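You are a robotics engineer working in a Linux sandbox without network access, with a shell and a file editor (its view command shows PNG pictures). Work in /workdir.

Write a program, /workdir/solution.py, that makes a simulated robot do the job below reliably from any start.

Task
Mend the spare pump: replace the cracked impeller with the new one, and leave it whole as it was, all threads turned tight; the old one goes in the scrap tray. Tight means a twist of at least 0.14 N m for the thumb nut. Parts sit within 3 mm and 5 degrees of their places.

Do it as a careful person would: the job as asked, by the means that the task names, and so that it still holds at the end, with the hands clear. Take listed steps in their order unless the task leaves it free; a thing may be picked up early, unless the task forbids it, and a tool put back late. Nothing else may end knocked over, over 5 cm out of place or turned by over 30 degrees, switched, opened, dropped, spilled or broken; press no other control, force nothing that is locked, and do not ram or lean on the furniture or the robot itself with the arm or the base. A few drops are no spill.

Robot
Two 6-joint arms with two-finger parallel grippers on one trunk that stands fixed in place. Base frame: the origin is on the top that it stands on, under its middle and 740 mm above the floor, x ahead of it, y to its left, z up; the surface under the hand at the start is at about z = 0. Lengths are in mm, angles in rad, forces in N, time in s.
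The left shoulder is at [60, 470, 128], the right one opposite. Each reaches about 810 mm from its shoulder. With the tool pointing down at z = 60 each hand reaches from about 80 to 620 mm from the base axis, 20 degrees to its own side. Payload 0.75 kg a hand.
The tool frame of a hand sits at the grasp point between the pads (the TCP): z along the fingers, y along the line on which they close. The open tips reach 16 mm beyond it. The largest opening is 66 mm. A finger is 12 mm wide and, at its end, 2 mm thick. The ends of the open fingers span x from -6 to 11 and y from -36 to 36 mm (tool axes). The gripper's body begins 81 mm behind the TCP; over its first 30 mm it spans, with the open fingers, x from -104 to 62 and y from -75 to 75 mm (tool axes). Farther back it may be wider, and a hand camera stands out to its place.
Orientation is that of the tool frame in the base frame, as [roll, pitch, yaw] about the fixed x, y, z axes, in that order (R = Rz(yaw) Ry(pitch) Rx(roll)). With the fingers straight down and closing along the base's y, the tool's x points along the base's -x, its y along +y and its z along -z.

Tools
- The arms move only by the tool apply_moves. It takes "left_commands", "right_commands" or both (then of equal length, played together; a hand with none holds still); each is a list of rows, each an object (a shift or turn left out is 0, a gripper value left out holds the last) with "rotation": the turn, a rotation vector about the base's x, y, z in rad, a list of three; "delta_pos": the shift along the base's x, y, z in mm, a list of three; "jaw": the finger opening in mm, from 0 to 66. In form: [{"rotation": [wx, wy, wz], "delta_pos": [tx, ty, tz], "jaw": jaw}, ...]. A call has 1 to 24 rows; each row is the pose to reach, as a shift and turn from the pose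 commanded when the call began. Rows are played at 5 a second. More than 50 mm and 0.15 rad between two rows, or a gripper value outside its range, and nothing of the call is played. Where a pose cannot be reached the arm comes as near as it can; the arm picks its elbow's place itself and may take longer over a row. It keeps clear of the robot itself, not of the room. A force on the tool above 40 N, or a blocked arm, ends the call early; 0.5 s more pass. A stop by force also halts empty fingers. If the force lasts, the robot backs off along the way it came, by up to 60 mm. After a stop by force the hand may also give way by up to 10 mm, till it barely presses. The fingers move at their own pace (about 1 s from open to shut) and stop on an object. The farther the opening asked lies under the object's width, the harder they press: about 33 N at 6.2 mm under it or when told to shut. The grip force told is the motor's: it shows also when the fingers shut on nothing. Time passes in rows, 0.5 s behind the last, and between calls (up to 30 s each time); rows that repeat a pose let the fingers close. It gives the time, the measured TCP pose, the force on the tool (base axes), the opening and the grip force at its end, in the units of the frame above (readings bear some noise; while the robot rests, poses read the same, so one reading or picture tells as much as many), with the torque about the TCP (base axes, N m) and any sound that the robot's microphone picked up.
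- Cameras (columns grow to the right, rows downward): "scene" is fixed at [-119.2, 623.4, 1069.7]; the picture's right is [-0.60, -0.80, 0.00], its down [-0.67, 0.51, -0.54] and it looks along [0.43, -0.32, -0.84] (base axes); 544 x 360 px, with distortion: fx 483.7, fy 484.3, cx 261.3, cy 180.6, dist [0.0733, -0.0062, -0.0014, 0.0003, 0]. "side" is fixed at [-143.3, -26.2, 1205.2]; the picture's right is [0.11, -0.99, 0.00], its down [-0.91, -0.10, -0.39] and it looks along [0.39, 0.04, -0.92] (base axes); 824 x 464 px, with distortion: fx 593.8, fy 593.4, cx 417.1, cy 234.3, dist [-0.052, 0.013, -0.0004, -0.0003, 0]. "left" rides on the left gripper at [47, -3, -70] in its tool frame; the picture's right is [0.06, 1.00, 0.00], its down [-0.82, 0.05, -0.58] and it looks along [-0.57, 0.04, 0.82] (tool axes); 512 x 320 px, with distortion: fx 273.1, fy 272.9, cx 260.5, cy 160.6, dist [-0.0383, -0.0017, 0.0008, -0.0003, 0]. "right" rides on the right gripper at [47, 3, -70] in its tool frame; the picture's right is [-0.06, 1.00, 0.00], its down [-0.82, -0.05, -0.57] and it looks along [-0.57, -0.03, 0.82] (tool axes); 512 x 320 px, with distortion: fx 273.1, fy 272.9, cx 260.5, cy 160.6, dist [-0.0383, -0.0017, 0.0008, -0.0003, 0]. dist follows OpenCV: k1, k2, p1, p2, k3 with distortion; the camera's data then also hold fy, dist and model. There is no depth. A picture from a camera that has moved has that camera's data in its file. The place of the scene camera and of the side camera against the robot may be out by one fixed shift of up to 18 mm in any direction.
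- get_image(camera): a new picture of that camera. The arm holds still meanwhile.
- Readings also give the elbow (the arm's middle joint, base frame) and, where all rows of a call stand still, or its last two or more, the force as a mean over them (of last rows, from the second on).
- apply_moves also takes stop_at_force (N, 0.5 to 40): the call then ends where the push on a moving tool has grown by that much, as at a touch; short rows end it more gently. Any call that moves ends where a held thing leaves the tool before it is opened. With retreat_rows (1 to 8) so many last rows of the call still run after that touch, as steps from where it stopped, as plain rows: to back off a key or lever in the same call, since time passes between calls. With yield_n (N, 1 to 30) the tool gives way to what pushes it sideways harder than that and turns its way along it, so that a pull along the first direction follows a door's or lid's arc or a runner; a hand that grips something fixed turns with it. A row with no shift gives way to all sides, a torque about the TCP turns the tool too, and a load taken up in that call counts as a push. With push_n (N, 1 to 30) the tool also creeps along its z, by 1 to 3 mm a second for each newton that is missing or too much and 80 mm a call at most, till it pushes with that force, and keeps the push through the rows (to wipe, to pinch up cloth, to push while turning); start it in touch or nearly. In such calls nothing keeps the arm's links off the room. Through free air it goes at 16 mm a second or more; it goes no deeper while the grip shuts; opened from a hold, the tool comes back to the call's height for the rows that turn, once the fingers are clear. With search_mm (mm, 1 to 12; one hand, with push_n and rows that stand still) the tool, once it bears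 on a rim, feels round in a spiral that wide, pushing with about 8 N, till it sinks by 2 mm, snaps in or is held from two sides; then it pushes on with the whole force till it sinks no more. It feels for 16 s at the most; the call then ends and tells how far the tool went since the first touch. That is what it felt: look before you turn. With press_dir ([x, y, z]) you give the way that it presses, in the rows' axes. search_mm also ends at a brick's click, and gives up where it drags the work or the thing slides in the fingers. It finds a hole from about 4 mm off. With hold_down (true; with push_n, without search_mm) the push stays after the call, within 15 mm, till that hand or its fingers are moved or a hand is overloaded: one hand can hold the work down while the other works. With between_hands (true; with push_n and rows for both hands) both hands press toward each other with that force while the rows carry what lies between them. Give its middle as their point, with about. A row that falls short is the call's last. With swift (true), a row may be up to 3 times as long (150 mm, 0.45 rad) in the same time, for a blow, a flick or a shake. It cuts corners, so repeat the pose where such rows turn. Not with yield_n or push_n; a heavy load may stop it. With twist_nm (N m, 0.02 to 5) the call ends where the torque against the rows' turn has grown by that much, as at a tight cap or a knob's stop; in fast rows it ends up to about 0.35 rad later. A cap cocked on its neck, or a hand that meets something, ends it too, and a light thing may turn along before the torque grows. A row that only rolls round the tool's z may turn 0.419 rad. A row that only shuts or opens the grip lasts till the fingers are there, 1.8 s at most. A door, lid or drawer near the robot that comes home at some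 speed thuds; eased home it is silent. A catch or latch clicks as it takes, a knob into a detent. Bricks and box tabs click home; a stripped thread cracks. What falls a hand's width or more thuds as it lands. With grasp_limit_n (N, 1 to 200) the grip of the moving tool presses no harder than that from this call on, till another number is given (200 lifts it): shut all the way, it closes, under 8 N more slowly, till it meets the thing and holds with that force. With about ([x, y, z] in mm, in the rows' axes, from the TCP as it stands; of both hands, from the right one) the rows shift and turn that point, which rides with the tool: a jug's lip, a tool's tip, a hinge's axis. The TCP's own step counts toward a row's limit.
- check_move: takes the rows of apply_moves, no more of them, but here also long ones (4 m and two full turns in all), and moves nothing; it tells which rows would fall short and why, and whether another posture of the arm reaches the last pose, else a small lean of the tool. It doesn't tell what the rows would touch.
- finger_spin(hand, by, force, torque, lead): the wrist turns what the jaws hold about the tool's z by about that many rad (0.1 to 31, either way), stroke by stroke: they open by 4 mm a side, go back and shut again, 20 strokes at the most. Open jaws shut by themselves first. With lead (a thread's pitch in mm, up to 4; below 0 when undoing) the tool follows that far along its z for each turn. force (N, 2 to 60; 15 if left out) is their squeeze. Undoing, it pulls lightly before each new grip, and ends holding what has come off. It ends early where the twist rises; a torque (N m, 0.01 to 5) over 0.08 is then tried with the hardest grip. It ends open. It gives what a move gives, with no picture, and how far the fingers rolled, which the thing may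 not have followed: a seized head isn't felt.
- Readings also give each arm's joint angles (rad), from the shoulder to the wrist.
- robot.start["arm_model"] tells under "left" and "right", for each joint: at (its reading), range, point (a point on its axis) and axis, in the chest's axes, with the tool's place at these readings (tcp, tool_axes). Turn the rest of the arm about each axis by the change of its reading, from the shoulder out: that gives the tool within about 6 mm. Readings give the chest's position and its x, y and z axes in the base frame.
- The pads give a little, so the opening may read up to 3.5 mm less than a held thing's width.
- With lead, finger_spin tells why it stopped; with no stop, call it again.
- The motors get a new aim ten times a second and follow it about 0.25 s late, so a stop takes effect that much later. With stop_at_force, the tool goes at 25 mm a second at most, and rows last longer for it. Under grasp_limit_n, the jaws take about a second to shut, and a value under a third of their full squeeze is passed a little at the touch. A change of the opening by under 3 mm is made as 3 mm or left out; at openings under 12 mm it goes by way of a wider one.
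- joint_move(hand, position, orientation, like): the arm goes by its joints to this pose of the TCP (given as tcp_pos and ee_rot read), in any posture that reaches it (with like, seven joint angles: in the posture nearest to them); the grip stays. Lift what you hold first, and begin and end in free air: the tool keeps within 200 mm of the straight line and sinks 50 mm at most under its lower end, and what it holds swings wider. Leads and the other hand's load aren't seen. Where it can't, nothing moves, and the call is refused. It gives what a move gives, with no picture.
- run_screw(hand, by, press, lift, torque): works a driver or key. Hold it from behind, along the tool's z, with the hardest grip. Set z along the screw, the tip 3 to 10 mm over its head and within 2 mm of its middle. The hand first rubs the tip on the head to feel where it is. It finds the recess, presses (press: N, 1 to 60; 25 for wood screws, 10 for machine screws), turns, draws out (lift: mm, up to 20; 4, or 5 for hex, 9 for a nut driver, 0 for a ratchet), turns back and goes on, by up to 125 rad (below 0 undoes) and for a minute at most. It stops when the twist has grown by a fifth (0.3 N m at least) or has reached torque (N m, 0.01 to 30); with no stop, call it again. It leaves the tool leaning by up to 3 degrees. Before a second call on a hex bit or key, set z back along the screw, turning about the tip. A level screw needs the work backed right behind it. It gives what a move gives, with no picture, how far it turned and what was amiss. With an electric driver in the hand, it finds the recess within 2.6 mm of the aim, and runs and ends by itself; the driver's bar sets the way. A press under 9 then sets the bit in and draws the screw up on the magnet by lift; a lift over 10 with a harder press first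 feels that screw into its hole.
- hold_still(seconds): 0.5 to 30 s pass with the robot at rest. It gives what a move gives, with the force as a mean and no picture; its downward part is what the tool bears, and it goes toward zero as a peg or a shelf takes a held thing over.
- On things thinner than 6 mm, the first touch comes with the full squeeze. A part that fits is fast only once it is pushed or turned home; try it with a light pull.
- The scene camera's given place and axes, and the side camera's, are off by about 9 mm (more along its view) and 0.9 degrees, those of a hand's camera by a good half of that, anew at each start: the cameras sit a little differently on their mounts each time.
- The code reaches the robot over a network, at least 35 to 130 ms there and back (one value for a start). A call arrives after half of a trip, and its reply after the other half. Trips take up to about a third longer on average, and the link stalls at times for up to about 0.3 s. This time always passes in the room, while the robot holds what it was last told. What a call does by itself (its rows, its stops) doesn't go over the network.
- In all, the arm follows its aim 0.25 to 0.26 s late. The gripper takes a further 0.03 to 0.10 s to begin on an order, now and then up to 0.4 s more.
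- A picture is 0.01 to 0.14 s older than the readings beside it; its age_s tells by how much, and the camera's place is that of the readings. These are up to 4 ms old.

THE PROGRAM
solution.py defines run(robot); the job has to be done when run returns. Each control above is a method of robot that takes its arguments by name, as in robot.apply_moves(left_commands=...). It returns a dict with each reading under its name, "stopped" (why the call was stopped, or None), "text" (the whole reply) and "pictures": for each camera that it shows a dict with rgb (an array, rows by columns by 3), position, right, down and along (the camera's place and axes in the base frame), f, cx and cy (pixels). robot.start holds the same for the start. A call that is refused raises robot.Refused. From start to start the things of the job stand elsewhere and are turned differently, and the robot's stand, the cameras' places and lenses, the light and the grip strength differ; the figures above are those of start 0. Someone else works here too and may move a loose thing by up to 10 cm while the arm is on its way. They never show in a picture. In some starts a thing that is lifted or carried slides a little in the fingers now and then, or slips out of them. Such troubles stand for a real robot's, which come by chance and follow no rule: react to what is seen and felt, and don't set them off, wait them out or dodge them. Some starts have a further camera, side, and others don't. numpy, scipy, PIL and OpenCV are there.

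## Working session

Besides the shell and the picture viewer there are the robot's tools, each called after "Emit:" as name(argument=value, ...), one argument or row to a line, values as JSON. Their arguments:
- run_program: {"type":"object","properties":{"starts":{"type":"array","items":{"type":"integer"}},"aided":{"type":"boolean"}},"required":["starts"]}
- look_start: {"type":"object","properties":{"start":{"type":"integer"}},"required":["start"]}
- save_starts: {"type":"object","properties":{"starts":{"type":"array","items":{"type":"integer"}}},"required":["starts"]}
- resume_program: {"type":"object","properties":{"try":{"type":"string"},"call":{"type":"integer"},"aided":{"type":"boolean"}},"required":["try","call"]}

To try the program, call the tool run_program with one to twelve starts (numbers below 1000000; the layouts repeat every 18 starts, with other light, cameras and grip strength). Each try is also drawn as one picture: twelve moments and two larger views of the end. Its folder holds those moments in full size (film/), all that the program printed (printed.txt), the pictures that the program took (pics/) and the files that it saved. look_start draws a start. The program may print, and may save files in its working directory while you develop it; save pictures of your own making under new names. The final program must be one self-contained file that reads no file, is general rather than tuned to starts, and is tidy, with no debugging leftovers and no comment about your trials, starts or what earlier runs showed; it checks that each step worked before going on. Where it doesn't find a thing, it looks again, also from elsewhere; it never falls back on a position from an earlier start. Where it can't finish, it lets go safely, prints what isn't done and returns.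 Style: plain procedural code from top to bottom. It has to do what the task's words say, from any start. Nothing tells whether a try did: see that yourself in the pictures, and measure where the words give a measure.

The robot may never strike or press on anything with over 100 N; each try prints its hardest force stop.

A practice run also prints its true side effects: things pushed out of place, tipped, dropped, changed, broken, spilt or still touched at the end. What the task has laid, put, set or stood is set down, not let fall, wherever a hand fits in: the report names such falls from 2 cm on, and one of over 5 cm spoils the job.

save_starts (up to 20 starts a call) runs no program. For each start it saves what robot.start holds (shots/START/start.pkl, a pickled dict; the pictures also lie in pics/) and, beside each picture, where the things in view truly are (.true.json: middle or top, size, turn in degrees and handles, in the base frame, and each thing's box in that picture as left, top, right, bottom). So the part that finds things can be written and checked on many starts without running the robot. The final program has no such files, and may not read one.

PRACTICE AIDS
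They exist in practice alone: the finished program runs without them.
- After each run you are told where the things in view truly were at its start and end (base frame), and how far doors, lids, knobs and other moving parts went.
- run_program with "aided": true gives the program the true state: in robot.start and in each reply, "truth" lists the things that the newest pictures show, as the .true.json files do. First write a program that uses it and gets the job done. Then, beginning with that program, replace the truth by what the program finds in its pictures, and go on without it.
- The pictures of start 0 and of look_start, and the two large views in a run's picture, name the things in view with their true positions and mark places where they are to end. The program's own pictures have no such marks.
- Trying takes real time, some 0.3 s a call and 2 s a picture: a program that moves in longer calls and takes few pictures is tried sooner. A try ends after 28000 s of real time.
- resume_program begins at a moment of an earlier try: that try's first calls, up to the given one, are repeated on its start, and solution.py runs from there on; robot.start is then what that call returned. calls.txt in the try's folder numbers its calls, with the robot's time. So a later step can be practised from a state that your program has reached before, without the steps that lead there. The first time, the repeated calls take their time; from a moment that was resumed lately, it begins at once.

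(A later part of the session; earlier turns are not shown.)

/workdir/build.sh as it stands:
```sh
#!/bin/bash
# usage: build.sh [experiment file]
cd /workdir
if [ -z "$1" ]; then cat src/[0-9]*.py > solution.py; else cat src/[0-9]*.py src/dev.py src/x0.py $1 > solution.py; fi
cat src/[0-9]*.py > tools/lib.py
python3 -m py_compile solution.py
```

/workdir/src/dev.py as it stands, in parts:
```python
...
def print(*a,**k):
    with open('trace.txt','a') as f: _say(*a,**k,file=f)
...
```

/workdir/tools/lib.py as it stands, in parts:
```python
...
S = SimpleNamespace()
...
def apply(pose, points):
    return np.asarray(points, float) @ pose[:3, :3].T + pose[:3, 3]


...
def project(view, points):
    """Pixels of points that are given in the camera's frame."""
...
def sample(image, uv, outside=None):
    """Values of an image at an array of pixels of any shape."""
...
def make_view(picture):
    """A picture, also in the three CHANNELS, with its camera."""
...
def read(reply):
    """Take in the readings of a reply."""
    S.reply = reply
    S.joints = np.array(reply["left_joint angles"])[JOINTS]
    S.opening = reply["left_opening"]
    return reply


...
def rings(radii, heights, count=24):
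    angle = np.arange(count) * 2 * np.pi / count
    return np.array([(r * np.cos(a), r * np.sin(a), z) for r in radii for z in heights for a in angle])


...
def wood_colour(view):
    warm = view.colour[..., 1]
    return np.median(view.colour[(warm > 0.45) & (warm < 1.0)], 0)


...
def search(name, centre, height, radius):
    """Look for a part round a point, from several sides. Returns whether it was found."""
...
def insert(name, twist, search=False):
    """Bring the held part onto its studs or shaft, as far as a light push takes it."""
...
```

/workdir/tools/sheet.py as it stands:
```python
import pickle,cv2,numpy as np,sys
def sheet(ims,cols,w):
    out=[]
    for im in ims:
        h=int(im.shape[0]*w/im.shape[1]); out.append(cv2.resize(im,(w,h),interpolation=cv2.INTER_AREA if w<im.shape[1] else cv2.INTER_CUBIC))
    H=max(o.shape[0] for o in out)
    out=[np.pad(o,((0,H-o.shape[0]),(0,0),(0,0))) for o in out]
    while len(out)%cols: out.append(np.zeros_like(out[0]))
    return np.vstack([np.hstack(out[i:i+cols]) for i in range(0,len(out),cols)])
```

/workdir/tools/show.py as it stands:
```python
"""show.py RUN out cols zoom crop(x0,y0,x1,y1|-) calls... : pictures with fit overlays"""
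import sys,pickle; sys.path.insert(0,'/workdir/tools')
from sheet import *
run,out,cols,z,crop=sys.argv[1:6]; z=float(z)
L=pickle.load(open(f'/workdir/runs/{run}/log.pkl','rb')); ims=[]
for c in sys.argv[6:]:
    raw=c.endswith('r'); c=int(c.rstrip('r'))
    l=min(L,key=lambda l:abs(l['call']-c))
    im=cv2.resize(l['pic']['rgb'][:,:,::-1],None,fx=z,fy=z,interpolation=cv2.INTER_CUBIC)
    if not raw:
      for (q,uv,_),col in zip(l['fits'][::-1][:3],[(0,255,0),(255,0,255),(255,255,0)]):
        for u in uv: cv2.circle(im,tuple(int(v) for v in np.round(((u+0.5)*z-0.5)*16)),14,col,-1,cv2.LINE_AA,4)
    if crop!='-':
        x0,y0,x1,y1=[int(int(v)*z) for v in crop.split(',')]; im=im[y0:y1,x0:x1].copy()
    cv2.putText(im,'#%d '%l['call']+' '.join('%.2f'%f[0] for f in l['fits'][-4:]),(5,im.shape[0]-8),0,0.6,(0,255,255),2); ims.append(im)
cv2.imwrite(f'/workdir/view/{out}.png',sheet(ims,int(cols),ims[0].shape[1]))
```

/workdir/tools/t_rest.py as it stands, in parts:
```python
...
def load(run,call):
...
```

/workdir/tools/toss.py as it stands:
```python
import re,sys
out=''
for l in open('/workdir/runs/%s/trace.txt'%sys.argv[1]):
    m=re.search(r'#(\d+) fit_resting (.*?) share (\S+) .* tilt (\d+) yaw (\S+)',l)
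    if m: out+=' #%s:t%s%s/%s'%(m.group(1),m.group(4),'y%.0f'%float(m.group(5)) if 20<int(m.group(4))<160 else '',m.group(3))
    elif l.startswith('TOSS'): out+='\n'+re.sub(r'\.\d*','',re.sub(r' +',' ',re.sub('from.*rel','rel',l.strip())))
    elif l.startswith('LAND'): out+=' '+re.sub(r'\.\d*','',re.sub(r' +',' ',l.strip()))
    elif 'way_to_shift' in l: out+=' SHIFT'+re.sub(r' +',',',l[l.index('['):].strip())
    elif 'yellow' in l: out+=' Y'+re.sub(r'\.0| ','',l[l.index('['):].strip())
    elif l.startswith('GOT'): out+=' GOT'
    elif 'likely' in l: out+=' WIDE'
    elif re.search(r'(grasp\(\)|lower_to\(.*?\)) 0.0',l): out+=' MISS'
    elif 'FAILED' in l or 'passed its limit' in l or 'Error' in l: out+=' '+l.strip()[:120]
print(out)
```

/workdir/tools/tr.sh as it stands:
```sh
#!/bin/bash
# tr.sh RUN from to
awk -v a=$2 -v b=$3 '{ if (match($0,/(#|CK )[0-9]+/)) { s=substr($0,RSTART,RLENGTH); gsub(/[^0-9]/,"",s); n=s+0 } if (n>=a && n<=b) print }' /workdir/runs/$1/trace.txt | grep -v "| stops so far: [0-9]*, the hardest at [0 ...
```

View /workdir/runs/060_start38/film.png

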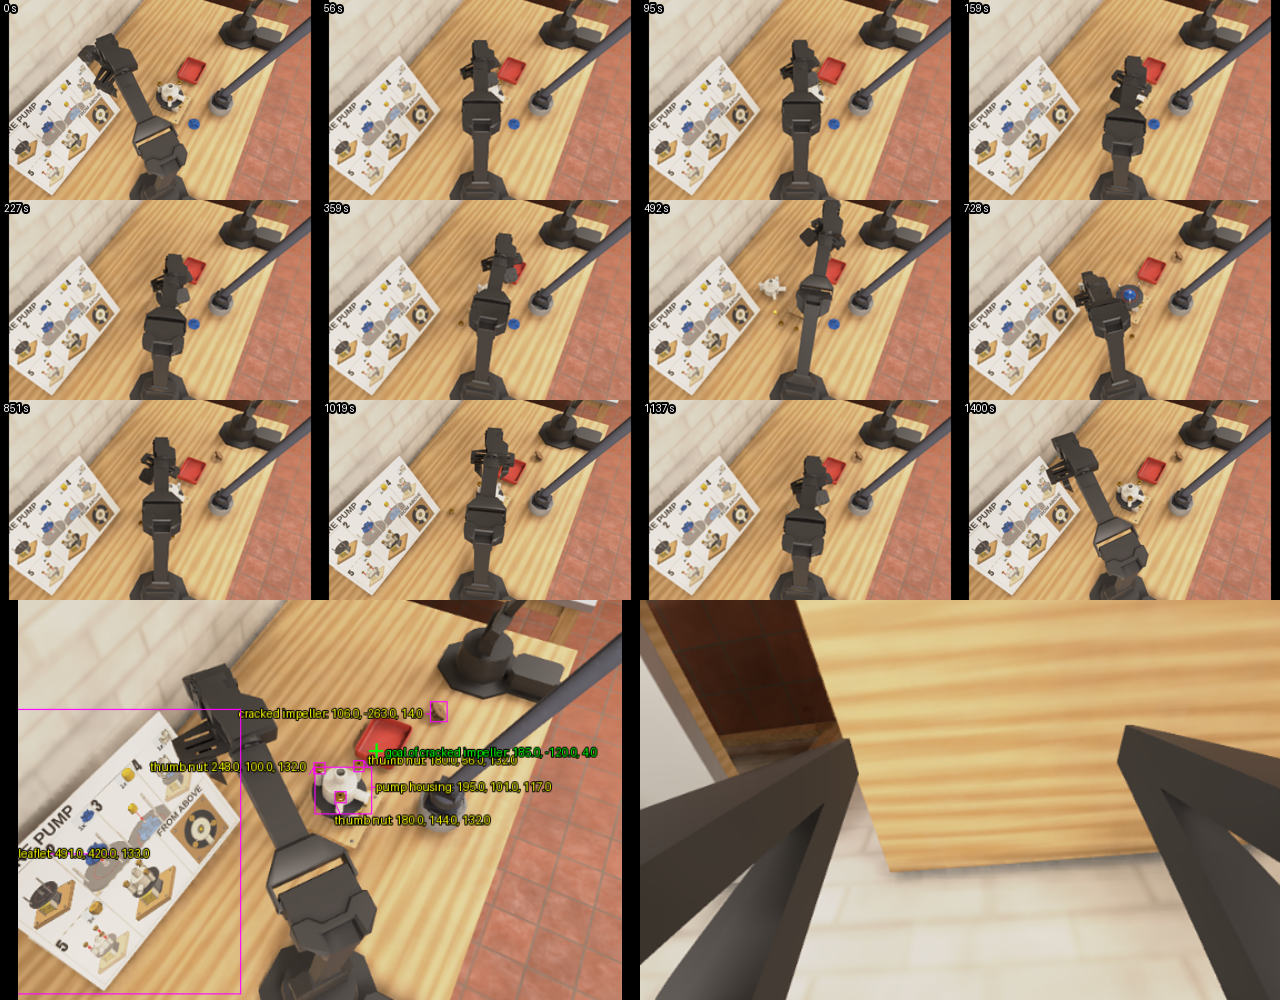

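```bash
cd /workdir && tools/tr.sh 060_start38 285 360 200; python3 tools/show.py 060_start38 out 4 1 - 298r 302r 312r 318r 324r 330r 340r 350r
```

```text
 #286 t476 line_up() hand [ -0.15 -0.06 128.13] lean [-0.19 0.19] yaw-0.6 F [0.8, -0.8, 2.7] Tz 0.03 jaw 30.6 lead [ 2.9 -1. -0.5]
 #289 t479 lower_to(115.0,) 1.0 hand [ 0.63 0.21 114.91] lean [-0.03 -0.24] yaw-0.9 F [1.1, -1.5, 2.7] Tz 0.01 jaw 30.6 lead [ 2.1 -1.3 -2. ]
 #290 t480 grasp() 1.0 hand [ 0.77 -0.16 114.91] lean [ 0.01 -0.34] yaw-0.9 F [-0.6, -1.9, 7.9] Tz 0.04 jaw 15.1 lead [ 1.9 -0.9 -2.1]
 #293 fit_grip old impeller share 0.87 [ 0.25 0.04 34.52] tilt [ 0.98 -0.4 ] yaw -179.9
CK 293 == scrap old impeller
 #297 tray_in 1 None
 #298 t492 roll(-1.19,) hand [ -9.15 -109.17 250.17] lean [-0.02 0.15] yaw61.5 F [-0.1, 1.2, -0.1] Tz -0.02 jaw 15.1 lead [-0.2 -1. 4.7]
 #300 tray_in 2 None
 #301 t495 roll(1.6,) hand [ -9.82 -109.68 247.84] lean [-0.25 0.2 ] yaw-29.5 F [0.7, -0.8, 0.3] Tz 0.0 jaw 15.1 lead [ 1.8 -0. 6.8]
 #303 tray_in 3 (array([ 176., -128.]), '90')
 #304 t498 roll(-0.56,) hand [ -7.37 -109.25 248.22] lean [0.03 0.24] yaw1.4 F [-2.9, 7.2, -5.2] Tz -0.03 jaw 15.1 lead [1.3 0.8 8.6]
CK 306 == let_go old impeller
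CK 306 == find_again old impeller old impeller
SLIP old impeller at [ 171.11 -117.98 165.43] rel [ -20.66 -211.03]
 #307 apply_moves | heard: thud / stopped in row 1 (left hand): the held thing left the tool; the commanded pose is now the measured one
 #314 fit_resting old impeller share 0.06 [ 164.19 -105.25 4. ] moved [-6.92 12.73 0. ] tilt 0 yaw -0.0
 #317 t513 roll(1.37,) hand [ -40.43 -210.28 203.7 ] lean [ 1.14 -16.45] yaw-81.4 F [-1.6, 11.5, -3.9] Tz -0.01 jaw 65.9 lead [ 1.8 -0.2 -4. ]
 likely old impeller []
 #321 t519 roll(-2.24,) hand [ -30.12 -152.99 219.63] lean [ 4.07 -6.72] yaw49.1 F [-0.9, 5.9, -4.7] Tz -0.01 jaw 65.9 lead [-0.5 0.6 3.4]
 likely old impeller []
 #325 t527 roll(4.47,) hand [ -63.78 -249.94 215.46] lean [ 1.98 -24.77] yaw141.4 F [-0.1, 4.1, -1.8] Tz -0.02 jaw 65.9 lead [-1.2 -0.6 -2.4]
 likely old impeller []
 #330 t535 roll(-2.23,) hand [ 30.11 -229.62 200.56] lean [ 4.96 -26.64] yaw-73.3 F [0.9, -3.6, -1.6] Tz 0.0 jaw 65.9 lead [ 1.9 2.6 11.9]
 likely old impeller [array([-67.6 , -64.36]), array([222.19, -73.4 ]), array([394.87, 34.61]), array([406.11, 46.91])]
 #336 fit_resting old impeller share 0.23 [225.93 -85.81 0. ] moved [ 3.74 -12.41 0. ] tilt 0 yaw 38.4
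 #338 t553 roll(-2.26,) hand [ 24.33 -151.83 172.15] lean [ 2.63 -0.82] yaw55.7 F [-1.4, 6.3, -4.9] Tz 0.01 jaw 65.9 lead [-0.8 -0.1 2.1]
 likely old impeller [array([339.1 , 77.52]), array([250.97, 215.49]), array([360.73, 132.65]), array([195.47, 183.14])]
 #344 fit_resting old impeller share 0.20 [339.96 91.11 -0.01] moved [ 0.85 13.59 -0. ] tilt 0 yaw 33.7
 #349 fit_resting old impeller share 0.28 [261.4 224.62 0.01] moved [10.43 9.13 0. ] tilt 0 yaw 56.5
 #352 t576 roll(4.56,) hand [ 49.2 110.49 190.71] lean [-1.52 0.79] yaw176.1 F [-1.7, 2.8, -1.8] Tz -0.01 jaw 65.9 lead [ 1.7 -3.3 -7.5]
 likely old impeller [array([-84.52, -26.45]), array([-52.35, -42.52]), array([151.09, 41.98]), array([-48.3 , 0.87])]
 #354 FAILED the old impeller was not found <- see_through let_go find_again locate
CK 354 == let_go 
CK 357 == push_on new impeller 
```

View /workdir/view/out.png

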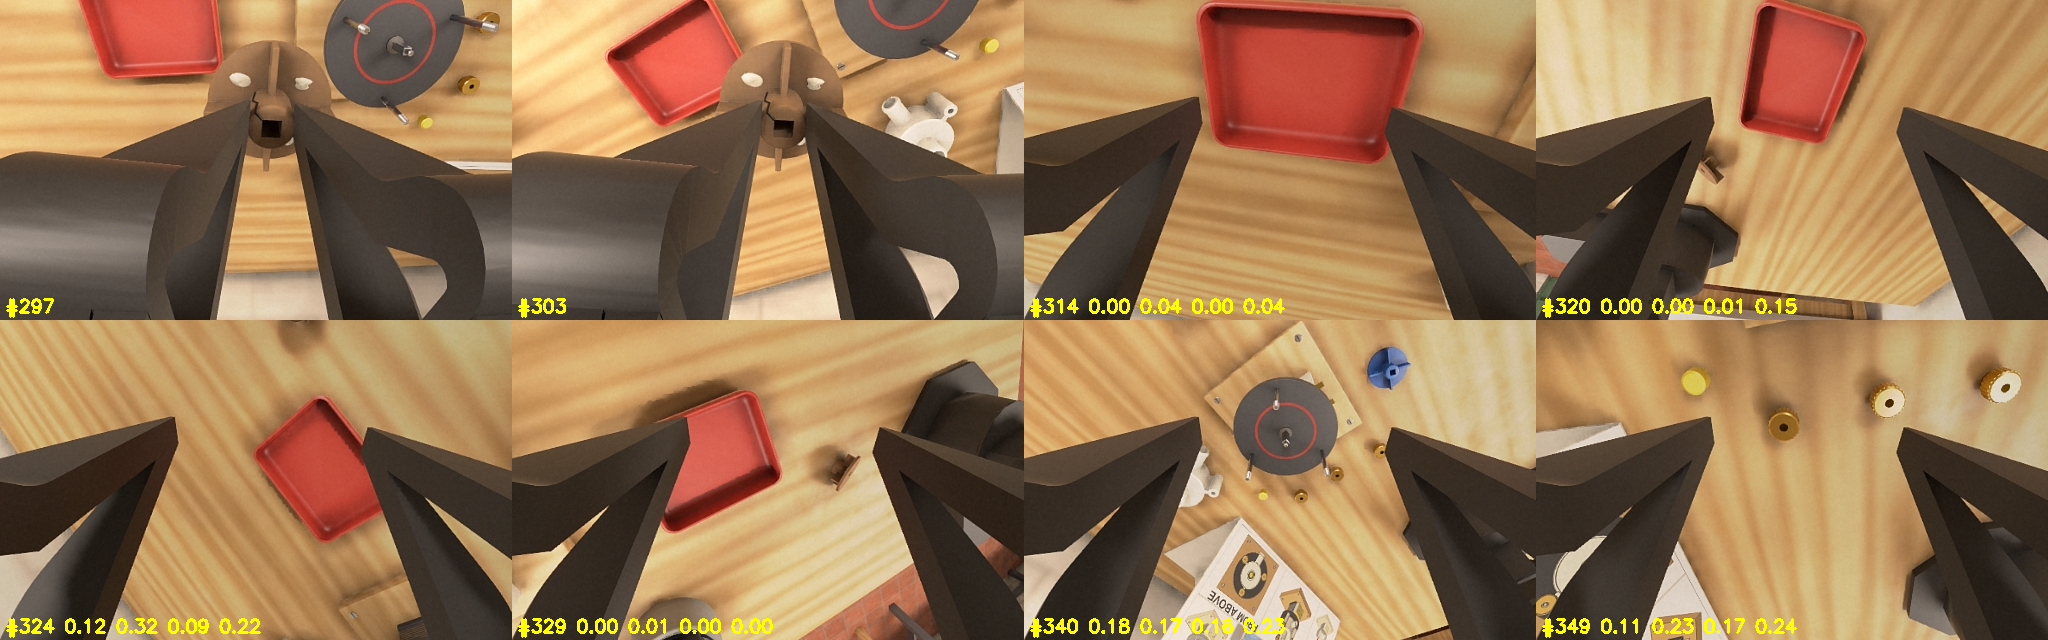

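```bash
cd /workdir && python3 - <<'EOF'
import glob,re,collections
import numpy as np
G=collections.defaultdict(list)
for f in sorted(glob.glob('runs/*/trace.txt')):
    t=open(f).read().split('\n')
    if not any('== unscrew first nut' in l for l in t[:60]): continue
    run=f.split('/')[1]
    if int(run[:3])<30: continue
    last={}; step=''
    for i,l in enumerate(t):
        m=re.search(r'== (unscrew|pull_off|push_on|screw_on) (\w+ ?\w*)',l)
        if m: step=m.group(1)
        m=re.search(r'#(\d+) fit_grip (.*?) (?:share \S+ )?\[ *(\S+) +(\S+) +(\S+) *\]',l)
        if m:
            name=m.group(2).split()[-1] if 'nut' in m.group(2) else m.group(2)
            G[name,step].append((float(m.group(5)),run)); last[m.group(2)]=(m.group(1),m.group(3),m.group(5))
        m=re.search(r'SLIP (.*?) at \[(.*?)\] rel \[(.*?)\]',l)
        if m: print(run,step,m.group(1),'at',m.group(2),'rel',m.group(3),'lastfit',last.get(m.group(1)),re.findall(r'CK (\d+)',t[i-1]), 'DONE' if any(x.startswith('Done') for x in t) else 'FAIL')
for k,v in G.items():
    z=np.array([a for a,_ in v]); print(k,len(z),np.percentile(z,[0,5,50,90,95,100]).round(1), sorted(set((r[4:]) for a,r in v if a>np.median(z)+2.5)))
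EOF
```

```text
041_start4 screw_on second nut at 189.61 291.26 172.36 rel -53.31 145.68 lastfit None ['650'] DONE
042_start10 screw_on third nut at 233.44 108.05 175.91 rel -22.36 -43.17 lastfit None ['782'] DONE
042_start11 push_on new impeller at 263.6  191.2  118.43 rel  2.49 -1.94 lastfit None ['382'] FAIL
042_start12 screw_on second nut at 133.46 198.65 178.34 rel -20.44  43.86 lastfit None ['611'] DONE
042_start12 screw_on third nut at 132.95 111.03 174.82 rel -22.24 -43.74 lastfit None ['720'] DONE
042_start15 push_on housing at 347.29  93.57 167.36 rel 199.97 -49.56 lastfit None ['437'] FAIL
045_start0 unscrew first nut at 239.   335.84  36.12 rel  -7.69 145.83 lastfit None ['77'] DONE
045_start11 unscrew first nut at 398.12 126.73  78.34 rel 138.22 -64.95 lastfit None ['79'] DONE
045_start16 screw_on first nut at 273.85  19.6  172.72 rel 121.99  16.83 lastfit None ['576'] FAIL
045_start16 screw_on first nut at 188.05  -7.53 118.79 rel 35.84 -9.17 lastfit None ['657'] FAIL
051_start19 screw_on first nut at 101.77 159.79 172.07 rel -43.18  11.86 lastfit ('75', '1.06', '20.62') ['490'] FAIL
051_start4 unscrew second nut at 220.59 187.61 161.35 rel -21.27  42.24 lastfit None ['140'] DONE
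051_start4 push_on new impeller at 241.06 143.75 167.91 rel -0.25 -1.36 lastfit None ['370'] DONE
059_start22 screw_on first nut at 287.52 145.06 140.29 rel 45.66  1.23 lastfit ('500', '2.15', '25.55') ['511'] DONE
060_start37 unscrew third nut at 252.98 259.53  51.13 rel 105.62 115.43 lastfit ('206', '-3.6', '20.63') ['209'] DONE
060_start37 push_on housing at 379.22 222.57 172.38 rel 232.6   81.13 lastfit ('258', '-0.18', '63.08') ['466'] DONE
060_start37 screw_on second nut at 165.72 288.1  173.05 rel  17.77 142.15 lastfit ('147', '0.02', '22.19') ['688'] DONE
060_start38 pull_off old impeller at  171.11 -117.98  165.43 rel  -20.66 -211.03 lastfit ('293', '0.25', '34.52') ['306'] DONE
('share 0.83', 'unscrew') 7 [19.3 19.3 20.7 22.  22.2 22.3] []
('share 0.79', 'unscrew') 3 [20.9 21.  21.5 22.  22.1 22.1] []
('share 0.90', 'unscrew') 4 [21.2 21.3 22.9 26.2 26.7 27.1] ['start13']
('share 0.88', 'pull_off') 2 [61.6 61.8 63.3 64.6 64.7 64.9] []
('share 1.00', 'pull_off') 14 [15.6 15.9 17.1 18.5 18.6 18.7] []
('share 0.96', 'pull_off') 1 [30.6 30.6 30.6 30.6 30.6 30.6] []
('share 0.82', 'push_on') 8 [28.6 28.7 44.5 61.6 61.6 61.6] ['start4', 'start5']
('share 0.84', 'push_on') 3 [29.2 32.5 62.5 64.5 64.8 65. ] []
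('share 1.00', 'push_on') 38 [15.5 15.9 17.3 19.  21.1 30. ] ['start5', 'start7']
('share 0.90', 'push_on') 12 [16.1 22.9 62.1 63.6 63.6 63.6] []
('share 0.83', 'screw_on') 14 [19.5 19.9 21.6 22.1 23.9 27.1] ['start4']
('share 0.81', 'screw_on') 9 [19.6 20.  21.1 21.9 22.  22. ] []
('share 0.88', 'screw_on') 3 [20.3 20.4 21.5 22.2 22.3 22.4] []
('share 0.74', 'unscrew') 2 [21.4 21.4 21.5 21.6 21.6 21.6] []
('share 0.89', 'unscrew') 6 [21.1 21.1 21.6 22.  22.  22.1] []
('share 0.87', 'pull_off') 2 [30.5 32.1 46.4 59.1 60.7 62.3] ['start1']
('share 0.86', 'pull_off') 2 [16.7 19.  40.1 58.9 61.2 63.6] ['start13']
('share 0.84', 'pull_off') 3 [30.2 33.4 62.3 63.2 63.3 63.4] []
('share 0.85', 'push_on') 5 [16.2 18.7 29.3 49.3 55.9 62.5] ['start4']
('share 0.87', 'push_on') 3 [17.3 18.6 29.5 56.3 59.7 63. ] ['start13']
('share 0.86', 'push_on') 5 [16.7 25.8 62.7 62.9 63.  63.1] []
('share 0.96', 'screw_on') 9 [19.5 20.1 21.7 22.4 22.5 22.7] []
('share 0.85', 'screw_on') 13 [19.6 19.9 21.5 22.7 23.  23.3] []
('share 0.79', 'screw_on') 10 [20.1 20.2 21.3 22.  22.5 23.1] []
('share 0.72', 'screw_on') 3 [20.8 20.9 21.8 25.  25.4 25.8] ['start4']
('share 0.81', 'unscrew') 5 [21.  21.  21.1 23.3 23.8 24.2] ['start15']
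('share 0.75', 'unscrew') 1 [20.9 20.9 20.9 20.9 20.9 20.9] []
('share 0.94', 'pull_off') 6 [15.7 16.2 29.5 62.7 62.7 62.8] ['start13', 'start2']
('share 0.93', 'pull_off') 8 [16.2 16.2 17.4 30.  30.  30. ] ['start13', 'start14', 'start5']
('share 0.97', 'pull_off') 8 [16.3 16.6 17.5 22.2 26.3 30.4] ['start2']
('share 0.83', 'push_on') 7 [29.  38.8 61.8 62.1 62.1 62.1] []
('share 0.78', 'push_on') 2 [28.6 30.2 45.1 58.3 59.9 61.6] ['start4']
('share 0.80', 'push_on') 2 [17.  19.2 39.1 56.8 59.  61.2] ['start4']
('share 0.96', 'push_on') 5 [29.1 29.3 62.  62.1 62.1 62.1] []
('share 0.77', 'screw_on') 5 [19.2 19.4 20.8 21.4 21.5 21.6] []
('share 0.78', 'screw_on') 1 [20.1 20.1 20.1 20.1 20.1 20.1] []
('share 0.80', 'screw_on') 7 [18.7 19.1 20.8 21.9 22.4 23. ] []
('share 0.85', 'unscrew') 4 [20.9 20.9 21.5 22.3 22.4 22.6] []
('share 0.91', 'unscrew') 5 [21.2 21.2 21.4 22.1 22.3 22.5] []
('share 0.96', 'unscrew') 5 [17.2 18.1 21.7 22.4 22.4 22.4] []
('share 0.89', 'pull_off') 3 [29.2 29.3 29.7 56.6 60.  63.4] ['start3']
('share 0.91', 'push_on') 9 [16.7 17.3 33.4 62.5 62.7 62.9] ['start3', 'start5', 'start7', 'start8']
('share 0.89', 'screw_on') 8 [20.9 21.  21.6 22.4 22.4 22.4] []
('share 0.87', 'screw_on') 7 [20.8 20.9 21.5 22.  22.1 22.2] []
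('share 0.90', 'screw_on') 5 [20.7 20.7 21.  21.7 21.7 21.8] []
('share 0.66', 'unscrew') 1 [21.3 21.3 21.3 21.3 21.3 21.3] []
('share 0.95', 'push_on') 3 [29.  29.  29.4 55.5 58.7 62. ] ['start13']
('share 0.92', 'push_on') 4 [15.9 17.9 29.4 52.5 57.4 62.3] ['start8']
('share 0.75', 'screw_on') 1 [21.1 21.1 21.1 21.1 21.1 21.1] []
('share 0.87', 'unscrew') 4 [20.6 20.6 20.9 22.2 22.5 22.7] []
('share 0.18', 'unscrew') 3 [20.5 20.6 21.2 27.2 27.9 28.7] ['start9']
('share 0.80', 'unscrew') 2 [21.4 21.4 21.6 21.7 21.8 21.8] []
('share 0.92', 'pull_off') 5 [15.5 18.3 30.4 61.3 61.5 61.7] ['start16', 'start5']
('share 0.89', 'push_on') 6 [28.5 28.6 31.1 61.7 62.1 62.6] ['start4', 'start7']
('share 0.92', 'screw_on') 4 [21.2 21.3 22.1 24.5 25.  25.4] ['start0']
('share 0.82', 'screw_on') 3 [18.5 18.6 20.2 21.6 21.7 21.9] []
('share 0.91', 'screw_on') 7 [18.3 18.6 21.5 22.5 22.7 23. ] []
('share 0.70', 'unscrew') 1 [21.4 21.4 21.4 21.4 21.4 21.4] []
('share 0.85', 'pull_off') 5 [30.2 30.2 30.7 50.5 57.  63.5] ['start17']
('share 0.76', 'unscrew') 1 [21.6 21.6 21.6 21.6 21.6 21.6] []
('share 0.82', 'unscrew') 1 [21.7 21.7 21.7 21.7 21.7 21.7] []
('share 0.86', 'screw_on') 2 [20.8 20.9 21.8 22.7 22.8 22.9] []
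('share 0.94', 'unscrew') 2 [21.9 21.9 22.  22.1 22.1 22.1] []
('share 0.91', 'pull_off') 5 [17.  17.  17.1 49.  55.5 61.9] ['start17', 'start8']
('share 0.90', 'pull_off') 3 [29.3 29.3 29.4 29.6 29.6 29.7] []
('share 0.94', 'screw_on') 5 [20.9 21.  21.3 21.8 21.8 21.8] []
('share 0.86', 'unscrew') 2 [22.2 22.3 23.3 24.2 24.4 24.5] []
('share 0.63', 'unscrew') 1 [19.5 19.5 19.5 19.5 19.5 19.5] []
('share 0.83', 'pull_off') 4 [29.7 29.8 30.8 53.6 58.4 63.2] ['start8']
('share 0.98', 'unscrew') 4 [21.3 21.3 22.  24.2 24.6 25. ] ['start14']
('share 0.81', 'pull_off') 4 [61.4 61.5 62.5 62.9 63.  63.1] []
('share 0.97', 'push_on') 11 [16.  16.3 18.1 29.2 29.5 29.8] ['start14', 'start5']
('share 0.54', 'unscrew') 1 [23.1 23.1 23.1 23.1 23.1 23.1] []
('share 0.52', 'push_on') 2 [29.4 29.4 29.4 29.5 29.5 29.5] []
('share 0.56', 'push_on') 1 [29.8 29.8 29.8 29.8 29.8 29.8] []
('share 0.53', 'push_on') 3 [28.9 28.9 29.4 55.1 58.3 61.5] ['start4']
('share 0.73', 'push_on') 1 [61.1 61.1 61.1 61.1 61.1 61.1] []
('share 0.67', 'push_on') 1 [59.8 59.8 59.8 59.8 59.8 59.8] []
('share 0.24', 'push_on') 4 [59.8 59.8 61.3 62.7 62.7 62.7] []
('share 0.33', 'push_on') 2 [59.8 59.8 60.3 60.7 60.8 60.8] []
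('share 0.32', 'push_on') 1 [59.8 59.8 59.8 59.8 59.8 59.8] []
('share 0.68', 'push_on') 1 [61.6 61.6 61.6 61.6 61.6 61.6] []
('share 0.72', 'push_on') 4 [61.  61.  62.1 62.8 62.8 62.8] []
('share 0.65', 'unscrew') 1 [26.9 26.9 26.9 26.9 26.9 26.9] []
('share 0.80', 'pull_off') 2 [63.1 63.1 63.2 63.3 63.4 63.4] []
('share 0.88', 'push_on') 5 [16.3 18.9 31.9 62.3 62.4 62.5] ['start10', 'start5']
('share 0.81', 'push_on') 2 [61.8 61.9 63.4 64.7 64.9 65.1] []
('share 0.88', 'unscrew') 2 [20.1 20.2 21.2 22.  22.1 22.2] []
('share 0.74', 'pull_off') 2 [61.4 61.4 61.7 61.9 62.  62. ] []
('share 0.74', 'screw_on') 3 [22.1 22.3 24.2 24.5 24.6 24.6] []
('share 0.22', 'screw_on') 3 [20.  20.1 21.1 21.5 21.5 21.6] []
('share 0.64', 'screw_on') 1 [22.4 22.4 22.4 22.4 22.4 22.4] []
('share 0.93', 'screw_on') 4 [20.  20.1 21.  21.7 21.7 21.7] []
('share 0.93', 'unscrew') 3 [21.2 21.3 22.3 23.3 23.4 23.5] []
('share 0.82', 'pull_off') 1 [61.2 61.2 61.2 61.2 61.2 61.2] []
('share 0.99', 'push_on') 2 [30.  30.2 32.  33.6 33.8 34. ] []
('share 0.98', 'push_on') 2 [29.3 29.3 29.6 29.9 30.  30. ] []
('share 1.00', 'unscrew') 3 [20.7 20.7 20.7 21.4 21.4 21.5] []
('share 0.93', 'push_on') 7 [15.9 16.2 28.8 44.7 53.6 62.4] ['start10', 'start8']
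('share 0.98', 'screw_on') 2 [19.6 19.6 19.9 20.2 20.2 20.2] []
('share 1.00', 'screw_on') 2 [22.5 22.5 22.7 22.8 22.8 22.8] []
('share 0.67', 'unscrew') 1 [26. 26. 26. 26. 26. 26.] []
('share 0.94', 'push_on') 5 [16.7 16.9 18.1 27.1 29.9 32.7] ['start10']
('share 0.71', 'pull_off') 1 [62.3 62.3 62.3 62.3 62.3 62.3] []
('share 0.58', 'push_on') 1 [27.6 27.6 27.6 27.6 27.6 27.6] []
('share 0.46', 'push_on') 2 [27.6 28.  30.8 33.4 33.7 34. ] ['start16']
('share 0.37', 'push_on') 3 [27.6 27.8 29.1 55.1 58.3 61.6] ['start9']
('share 0.73', 'pull_off') 1 [63. 63. 63. 63. 63. 63.] []
('share 0.74', 'push_on') 1 [61.3 61.3 61.3 61.3 61.3 61.3] []
('share 0.17', 'unscrew') 3 [22.3 22.3 22.5 24.  24.2 24.4] []
('share 0.19', 'unscrew') 3 [20.  20.6 26.6 27.4 27.6 27.7] []
('share 0.78', 'pull_off') 1 [62.9 62.9 62.9 62.9 62.9 62.9] []
('share 0.41', 'push_on') 2 [28.9 30.6 45.7 59.1 60.8 62.4] ['start11']
('share 0.42', 'push_on') 5 [28.9 28.9 29.6 49.1 55.6 62.1] ['start1']
('share 0.22', 'unscrew') 3 [21.7 21.9 23.  25.2 25.5 25.8] ['start7']
('share 0.15', 'unscrew') 2 [21.3 21.3 21.6 21.8 21.8 21.8] []
('share 0.32', 'unscrew') 2 [21.  21.  21.3 21.5 21.5 21.5] []
('share 0.32', 'pull_off') 1 [62.2 62.2 62.2 62.2 62.2 62.2] []
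('share 0.28', 'pull_off') 1 [18.6 18.6 18.6 18.6 18.6 18.6] []
('share 0.40', 'pull_off') 1 [31.2 31.2 31.2 31.2 31.2 31.2] []
('share 0.50', 'push_on') 4 [28.9 29.  45.6 62.4 62.5 62.6] ['start16', 'start3']
('share 0.23', 'push_on') 2 [17.7 17.7 17.8 17.9 17.9 17.9] []
('share 0.28', 'push_on') 2 [62.7 62.7 62.7 62.7 62.7 62.7] []
('share 0.26', 'push_on') 1 [62.7 62.7 62.7 62.7 62.7 62.7] []
('share 0.22', 'push_on') 1 [62.7 62.7 62.7 62.7 62.7 62.7] []
('share 0.18', 'push_on') 2 [61.6 61.7 62.2 62.6 62.7 62.7] []
('share 0.29', 'push_on') 2 [61.4 61.4 62.  62.6 62.7 62.7] []
('share 0.27', 'push_on') 1 [61. 61. 61. 61. 61. 61.] []
('share 0.31', 'push_on') 3 [60.4 60.5 60.8 60.8 60.8 60.8] []
('share 0.27', 'screw_on') 7 [20.1 20.3 21.6 22.6 22.9 23.2] []
('share 0.24', 'screw_on') 3 [19.6 19.8 20.8 21.7 21.8 21.9] []
('share 0.34', 'screw_on') 1 [20.9 20.9 20.9 20.9 20.9 20.9] []
('share 0.28', 'screw_on') 2 [20.5 20.8 23.2 25.3 25.5 25.8] ['start0']
('share 0.37', 'screw_on') 1 [19.9 19.9 19.9 19.9 19.9 19.9] []
('share 0.25', 'screw_on') 1 [20. 20. 20. 20. 20. 20.] []
('share 0.29', 'unscrew') 3 [21.6 21.7 21.9 23.5 23.6 23.8] []
('share 0.10', 'unscrew') 1 [21.8 21.8 21.8 21.8 21.8 21.8] []
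('share 0.26', 'unscrew') 3 [21.5 21.6 21.7 22.9 23.  23.1] []
('share 0.35', 'pull_off') 1 [63.1 63.1 63.1 63.1 63.1 63.1] []
('share 0.53', 'pull_off') 1 [29.6 29.6 29.6 29.6 29.6 29.6] []
('share 0.43', 'push_on') 7 [29.2 29.3 62.1 62.6 62.6 62.6] []
('share 0.16', 'screw_on') 3 [21.  21.1 22.1 22.2 22.2 22.2] []
('share 0.08', 'screw_on') 1 [22.2 22.2 22.2 22.2 22.2 22.2] []
('share 0.10', 'screw_on') 2 [21.4 21.5 22.  22.5 22.5 22.6] []
('share 0.14', 'screw_on') 5 [20.8 20.9 21.7 22.3 22.4 22.5] []
('share 0.20', 'screw_on') 3 [20.6 20.7 21.6 21.7 21.7 21.8] []
('share 0.15', 'screw_on') 4 [20.2 20.3 21.4 22.1 22.1 22.1] []
('share 0.20', 'unscrew') 2 [21.4 21.4 22.  22.6 22.6 22.7] []
('share 0.25', 'unscrew') 3 [20.9 20.9 21.3 22.9 23.1 23.3] []
('share 0.36', 'pull_off') 2 [60.8 60.9 61.7 62.5 62.6 62.6] []
('share 0.70', 'pull_off') 1 [31. 31. 31. 31. 31. 31.] []
('share 0.60', 'push_on') 2 [29.  29.  29.4 29.7 29.8 29.8] []
('share 0.40', 'push_on') 2 [28.8 30.5 45.6 59.  60.7 62.4] ['start11']
('share 0.12', 'screw_on') 5 [21.  21.1 21.5 22.  22.  22. ] []
('share 0.32', 'screw_on') 2 [21.8 22.  23.2 24.4 24.5 24.6] []
('share 0.17', 'screw_on') 3 [20.4 20.5 21.7 22.8 23.  23.1] []
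('share 0.19', 'screw_on') 4 [20.3 20.3 20.8 22.1 22.2 22.4] []
('share 0.43', 'pull_off') 2 [29.8 31.4 46.  59.  60.7 62.3] ['start14']
('share 0.57', 'push_on') 3 [29.1 29.1 29.2 29.2 29.3 29.3] []
('share 0.44', 'push_on') 3 [29.  29.  29.1 29.2 29.2 29.2] []
('share 0.36', 'push_on') 4 [61.6 61.6 61.6 62.  62.1 62.1] []
('share 0.38', 'push_on') 1 [61.6 61.6 61.6 61.6 61.6 61.6] []
('share 0.48', 'screw_on') 1 [21.2 21.2 21.2 21.2 21.2 21.2] []
('share 0.55', 'screw_on') 1 [20.9 20.9 20.9 20.9 20.9 20.9] []
('share 0.13', 'screw_on') 1 [22.1 22.1 22.1 22.1 22.1 22.1] []
('share 0.30', 'unscrew') 1 [23.5 23.5 23.5 23.5 23.5 23.5] []
('share 0.62', 'pull_off') 1 [29. 29. 29. 29. 29. 29.] []
('share 0.49', 'push_on') 2 [28.7 28.7 28.9 29.  29.  29. ] []
('share 0.34', 'push_on') 2 [62.2 62.2 62.4 62.6 62.6 62.6] []
('share 0.35', 'push_on') 1 [62.6 62.6 62.6 62.6 62.6 62.6] []
('share 0.11', 'screw_on') 1 [20.3 20.3 20.3 20.3 20.3 20.3] []
('share 0.34', 'unscrew') 1 [19.9 19.9 19.9 19.9 19.9 19.9] []
('share 0.33', 'pull_off') 2 [61.5 61.5 61.9 62.2 62.3 62.3] []
('share 0.26', 'pull_off') 1 [18.6 18.6 18.6 18.6 18.6 18.6] []
('share 0.45', 'pull_off') 2 [29.6 29.6 29.7 29.7 29.7 29.7] []
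('share 0.30', 'push_on') 1 [59.6 59.6 59.6 59.6 59.6 59.6] []
('share 0.21', 'screw_on') 3 [21.2 21.2 21.6 21.6 21.6 21.6] []
('share 0.28', 'unscrew') 1 [22.9 22.9 22.9 22.9 22.9 22.9] []
('share 0.33', 'unscrew') 1 [24.4 24.4 24.4 24.4 24.4 24.4] []
('share 0.42', 'pull_off') 1 [62.8 62.8 62.8 62.8 62.8 62.8] []
('share 0.48', 'pull_off') 1 [30. 30. 30. 30. 30. 30.] []
('share 0.77', 'push_on') 1 [16.6 16.6 16.6 16.6 16.6 16.6] []
('share 0.43', 'screw_on') 1 [22.8 22.8 22.8 22.8 22.8 22.8] []
('share 0.26', 'screw_on') 1 [23.2 23.2 23.2 23.2 23.2 23.2] []
('share 0.40', 'screw_on') 1 [24.1 24.1 24.1 24.1 24.1 24.1] []
('share 0.42', 'screw_on') 1 [24.6 24.6 24.6 24.6 24.6 24.6] []
('share 0.35', 'screw_on') 1 [24.3 24.3 24.3 24.3 24.3 24.3] []
('share 0.31', 'unscrew') 1 [21. 21. 21. 21. 21. 21.] []
('share 0.21', 'unscrew') 1 [20.4 20.4 20.4 20.4 20.4 20.4] []
('share 0.30', 'pull_off') 1 [62. 62. 62. 62. 62. 62.] []
('share 0.39', 'push_on') 1 [62. 62. 62. 62. 62. 62.] []
('share 0.33', 'screw_on') 1 [21. 21. 21. 21. 21. 21.] []
('share 0.59', 'screw_on') 1 [21.2 21.2 21.2 21.2 21.2 21.2] []
('share 0.18', 'screw_on') 3 [19.9 19.9 20.  20.8 20.9 21. ] []
('share 0.24', 'unscrew') 1 [22.1 22.1 22.1 22.1 22.1 22.1] []
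('share 0.54', 'pull_off') 1 [30.4 30.4 30.4 30.4 30.4 30.4] []
('share 0.49', 'pull_off') 1 [30.2 30.2 30.2 30.2 30.2 30.2] []
('share 0.19', 'push_on') 1 [18.6 18.6 18.6 18.6 18.6 18.6] []
('share 0.29', 'screw_on') 1 [22. 22. 22. 22. 22. 22.] []
('nut', 'unscrew') 107 [18.6 19.9 21.6 23.  23.4 24.3] ['start16', 'start27', 'start32']
('housing', 'pull_off') 36 [60.6 60.7 62.1 63.1 63.3 63.6] []
('cap', 'pull_off') 36 [15.3 15.9 17.5 18.8 19.1 19.4] []
('old impeller', 'pull_off') 36 [29.1 29.2 29.8 30.8 31.1 34.5] ['start38']
('new impeller', 'push_on') 95 [28.4 28.8 29.2 30.  31.4 35.5] ['start16', 'start31']
('cap', 'push_on') 76 [14.9 15.1 17.4 18.5 18.9 19.8] []
('housing', 'push_on') 90 [59.8 60.3 62.1 62.7 64.3 68.2] ['start10', 'start22']
('nut', 'screw_on') 265 [19.4 20.3 21.6 22.7 23.  25.9] ['start21', 'start22', 'start25']
```

```bash
cd /workdir && cat src/x4.py tools/mk4.sh tools/ts.sh; python3 - <<'EOF'
import glob,re
import numpy as np
n=0
for f in sorted(glob.glob('runs/*/trace.txt')):
    p=[[float(x) for x in m] for m in re.findall(r'tray_in \d+ \(array\(\[ *(\S+?), +(\S+?)\]\)',open(f).read())]
    if len(p)>1:
        n+=1; d=np.ptp(p,axis=0).max()
        if d>14: print(f,p)
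print(n)
EOF
grep -h "^CK" runs/060_start42/trace.txt | tr '\n' ';'
```

```text
@guarded
def run(robot):
    restore(robot,CK)
    DEV.verbose=False
    rng=np.random.default_rng(SEED); S.correction=frame()
    alive=list(NAMES)
    for k in range(ROUNDS):
        name=alive[0] if NAMES==NUTS else alive[k%len(alive)]
        try:
            if name in S.fitted: unscrew(name) if name in NUTS else pull_off(name)
            else: fetch(name)
            print('GOT',name)
            S.correction=S.at_pump
            start=hand(); end=over_seat(name,rng.uniform(-1,2.6) if name in NUTS else 0.9,PARTS[name].entry+14)
            u=rng.uniform(*RANGE); high=OVER_ALL+PARTS[name].grip
            if u<0.2: g=shift(z=rng.uniform(0,1)*(high-start[2,3]))@start
            else:
                f=min(1,(u-0.2)/0.5); p=start[:3,3]*(1-f)+end[:3,3]*f; p[2]=high if f<1 else rng.uniform(end[2,3],high)
                g=hand_at(p,twist_of(end))
            if LOW:
                r,a=LOW[k%len(LOW)],rng.uniform(0,6.28)
                while min(abs(wrap(a-b)) for b in (*STUD_ANGLES,np.pi))<0.7: a=rng.uniform(0,6.28)
                p=apply(S.pump,[r*np.cos(a),r*np.sin(a),0]); p[2]=level_at(p)+PARTS[name].grip+12
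                best=max(((*best_twist(p,np.linspace(-2.7,2.7,25),posts(),s)[::-1],s) for s in (0,0.39,0.78,-0.32,-0.63)))
                print('low',p,best); g=slanted(hand_at(p,best[1]),best[2])
            travel(leaned(g))
            at=(hand()@S.grip)[:3,3]; S.held=None
            way=rng.normal(size=3)*[5,5,0]
            move(shift(*way)@hand(),3,jaw=PARTS[name].jaw); S.held=name
            print('TOSS',k,name,'from',at,'rel',apply(inv(S.pump),at))
            S.robot.hold_still(seconds=2.0)
            seen={}
            for cam in ('scene','left'):
                S.robot.get_image(camera=cam)
                for t in DEV.truth:
                    if {'cap':'cap','new impeller':'new imp'}.get(name,'thumb' if name in NUTS else name) in t['name']: seen[tuple(t['centre'])]=t.get('tilt')
            for c,tl in seen.items():
                if all(norm(np.array(c[:2])-middle_of(o,p)[:2])>8 for o,p in S.places.items() if o!=name): print('LAND',np.round(c),'rel',np.round(apply(inv(S.pump),c)),'tilt',tl)
            find_again(name)
        except Failed as e:
            print('drop',name,e)
            if not isinstance(e,Slipped): alive.remove(name)
            try: let_go()
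            except Failed: pass
            S.held=None
            if not alive: break
#!/bin/bash
# mk4.sh RUN CK SEED ROUNDS NAMES
( echo "CK='/workdir/runs/$1/ck_$2.pkl'; SEED=$3; ROUNDS=$4; NAMES=${5:-NUTS}; LOW=${6:-None}; RANGE=(0,1)"; cat /workdir/src/x4.py ) > /tmp/x.py; /workdir/build.sh /tmp/x.py
#!/bin/bash
python3 /workdir/tools/toss.py $1 | sed 's/LAND \[[^]]*-72[0-9]\] rel \[[^]]*\] tilt [0-9]*/OFF/g; s/<- .*run run//; s/ #[0-9]*:t0\/1\.[0-9]*/./g; s/WIDE\( WIDE\)\{3,\}/WIDE*/g'; date
runs/059_start29/trace.txt [[244.0, -24.0], [244.0, -24.0], [220.0, -24.0]]
61
CK 19 == unscrew first nut ;CK 79 == park first nut;CK 93 == unscrew second nut ;CK 150 == park second nut;CK 161 == unscrew third nut ;CK 225 == park third nut;CK 237 == pull_off housing ;CK 251 == park housing;CK 264 == pull_off cap ;CK 278 == park cap;CK 292 == pull_off old impeller ;CK 315 == scrap old impeller;CK 347 == push_on new impeller ;CK 399 == push_on cap ;CK 465 == push_on housing ;CK 518 == screw_on first nut ;CK 594 == tighten first nut ;CK 633 == screw_on second nut ;CK 710 == tighten second nut ;CK 755 == screw_on third nut ;CK 839 == tighten third nut ;
```

```bash
cd /workdir && OMP_NUM_THREADS=1 python3 - <<'EOF'
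import sys,pickle,glob; sys.path.insert(0,'tools')
from lib import *
np.set_printoptions(precision=2,suppress=True,linewidth=200)
for d in sorted(glob.glob('runs/060_*')+glob.glob('runs/059_start2*')):
    L=pickle.load(open(d+'/log.pkl','rb')); out=[]
    for l in L:
        st=l['state']
        if st.get('held') is None and 'old impeller' in st['places'] and not out:
            v=make_view(l['pic']); vars(S).update(st); S.chest=[0,0,127.9]
            if not l['fits']: continue
            q,uv,rel=max(l['fits'],key=lambda f:f[0])
            c=sample(v.colour,project(v,apply(rel,rings([18],[3]))))
            out.append((q,np.median(c,0),wood_colour(v)))
    v=make_view(L[1]['pic'])
    print(d[5:],*['%.2f %s'%(o[0],o[1]) for o in out],'wood',wood_colour(v))
EOF
```

```text
059_start21 0.98 [4.66 0.51 0.01] wood [5.11 0.6  0.07]
059_start22 0.99 [ 4.69  0.55 -0.  ] wood [5.19 0.65 0.06]
059_start23 0.98 [4.79 0.46 0.02] wood [5.11 0.57 0.08]
059_start24 0.99 [4.77 0.51 0.01] wood [5.11 0.61 0.07]
059_start25 0.98 [4.74 0.53 0.01] wood [5.16 0.63 0.07]
059_start26 0.99 [4.78 0.46 0.  ] wood [5.08 0.57 0.05]
059_start27 0.99 [4.76 0.47 0.  ] wood [5.19 0.58 0.06]
059_start28 0.99 [ 4.81  0.55 -0.02] wood [5.11 0.62 0.05]
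059_start29 0.96 [4.82 0.53 0.01] wood [5.19 0.62 0.07]
060_start19 1.00 [4.83 0.54 0.02] wood [5.14 0.66 0.08]
060_start27 0.28 [4.71 0.48 0.  ] wood [5.19 0.58 0.06]
060_start33 0.89 [ 4.87  0.5  -0.  ] wood [5.23 0.59 0.06]
060_start34 0.92 [4.56 0.51 0.02] wood [5.09 0.61 0.08]
060_start35 0.89 [4.78 0.47 0.02] wood [5.08 0.57 0.07]
060_start36 0.96 [4.67 0.53 0.01] wood [5.17 0.61 0.07]
060_start37 0.97 [ 4.97  0.54 -0.  ] wood [5.33 0.62 0.07]
060_start38 0.06 [ 4.79  0.98 -0.31] wood [5.1  0.6  0.08]
060_start39 0.99 [4.63 0.46 0.01] wood [5.05 0.56 0.07]
060_start40 0.98 [4.72 0.5  0.02] wood [5.2  0.59 0.07]
060_start41 0.80 [4.65 0.48 0.03] wood [5.12 0.57 0.09]
060_start42 1.00 [4.72 0.51 0.01] wood [5.07 0.6  0.07]
```

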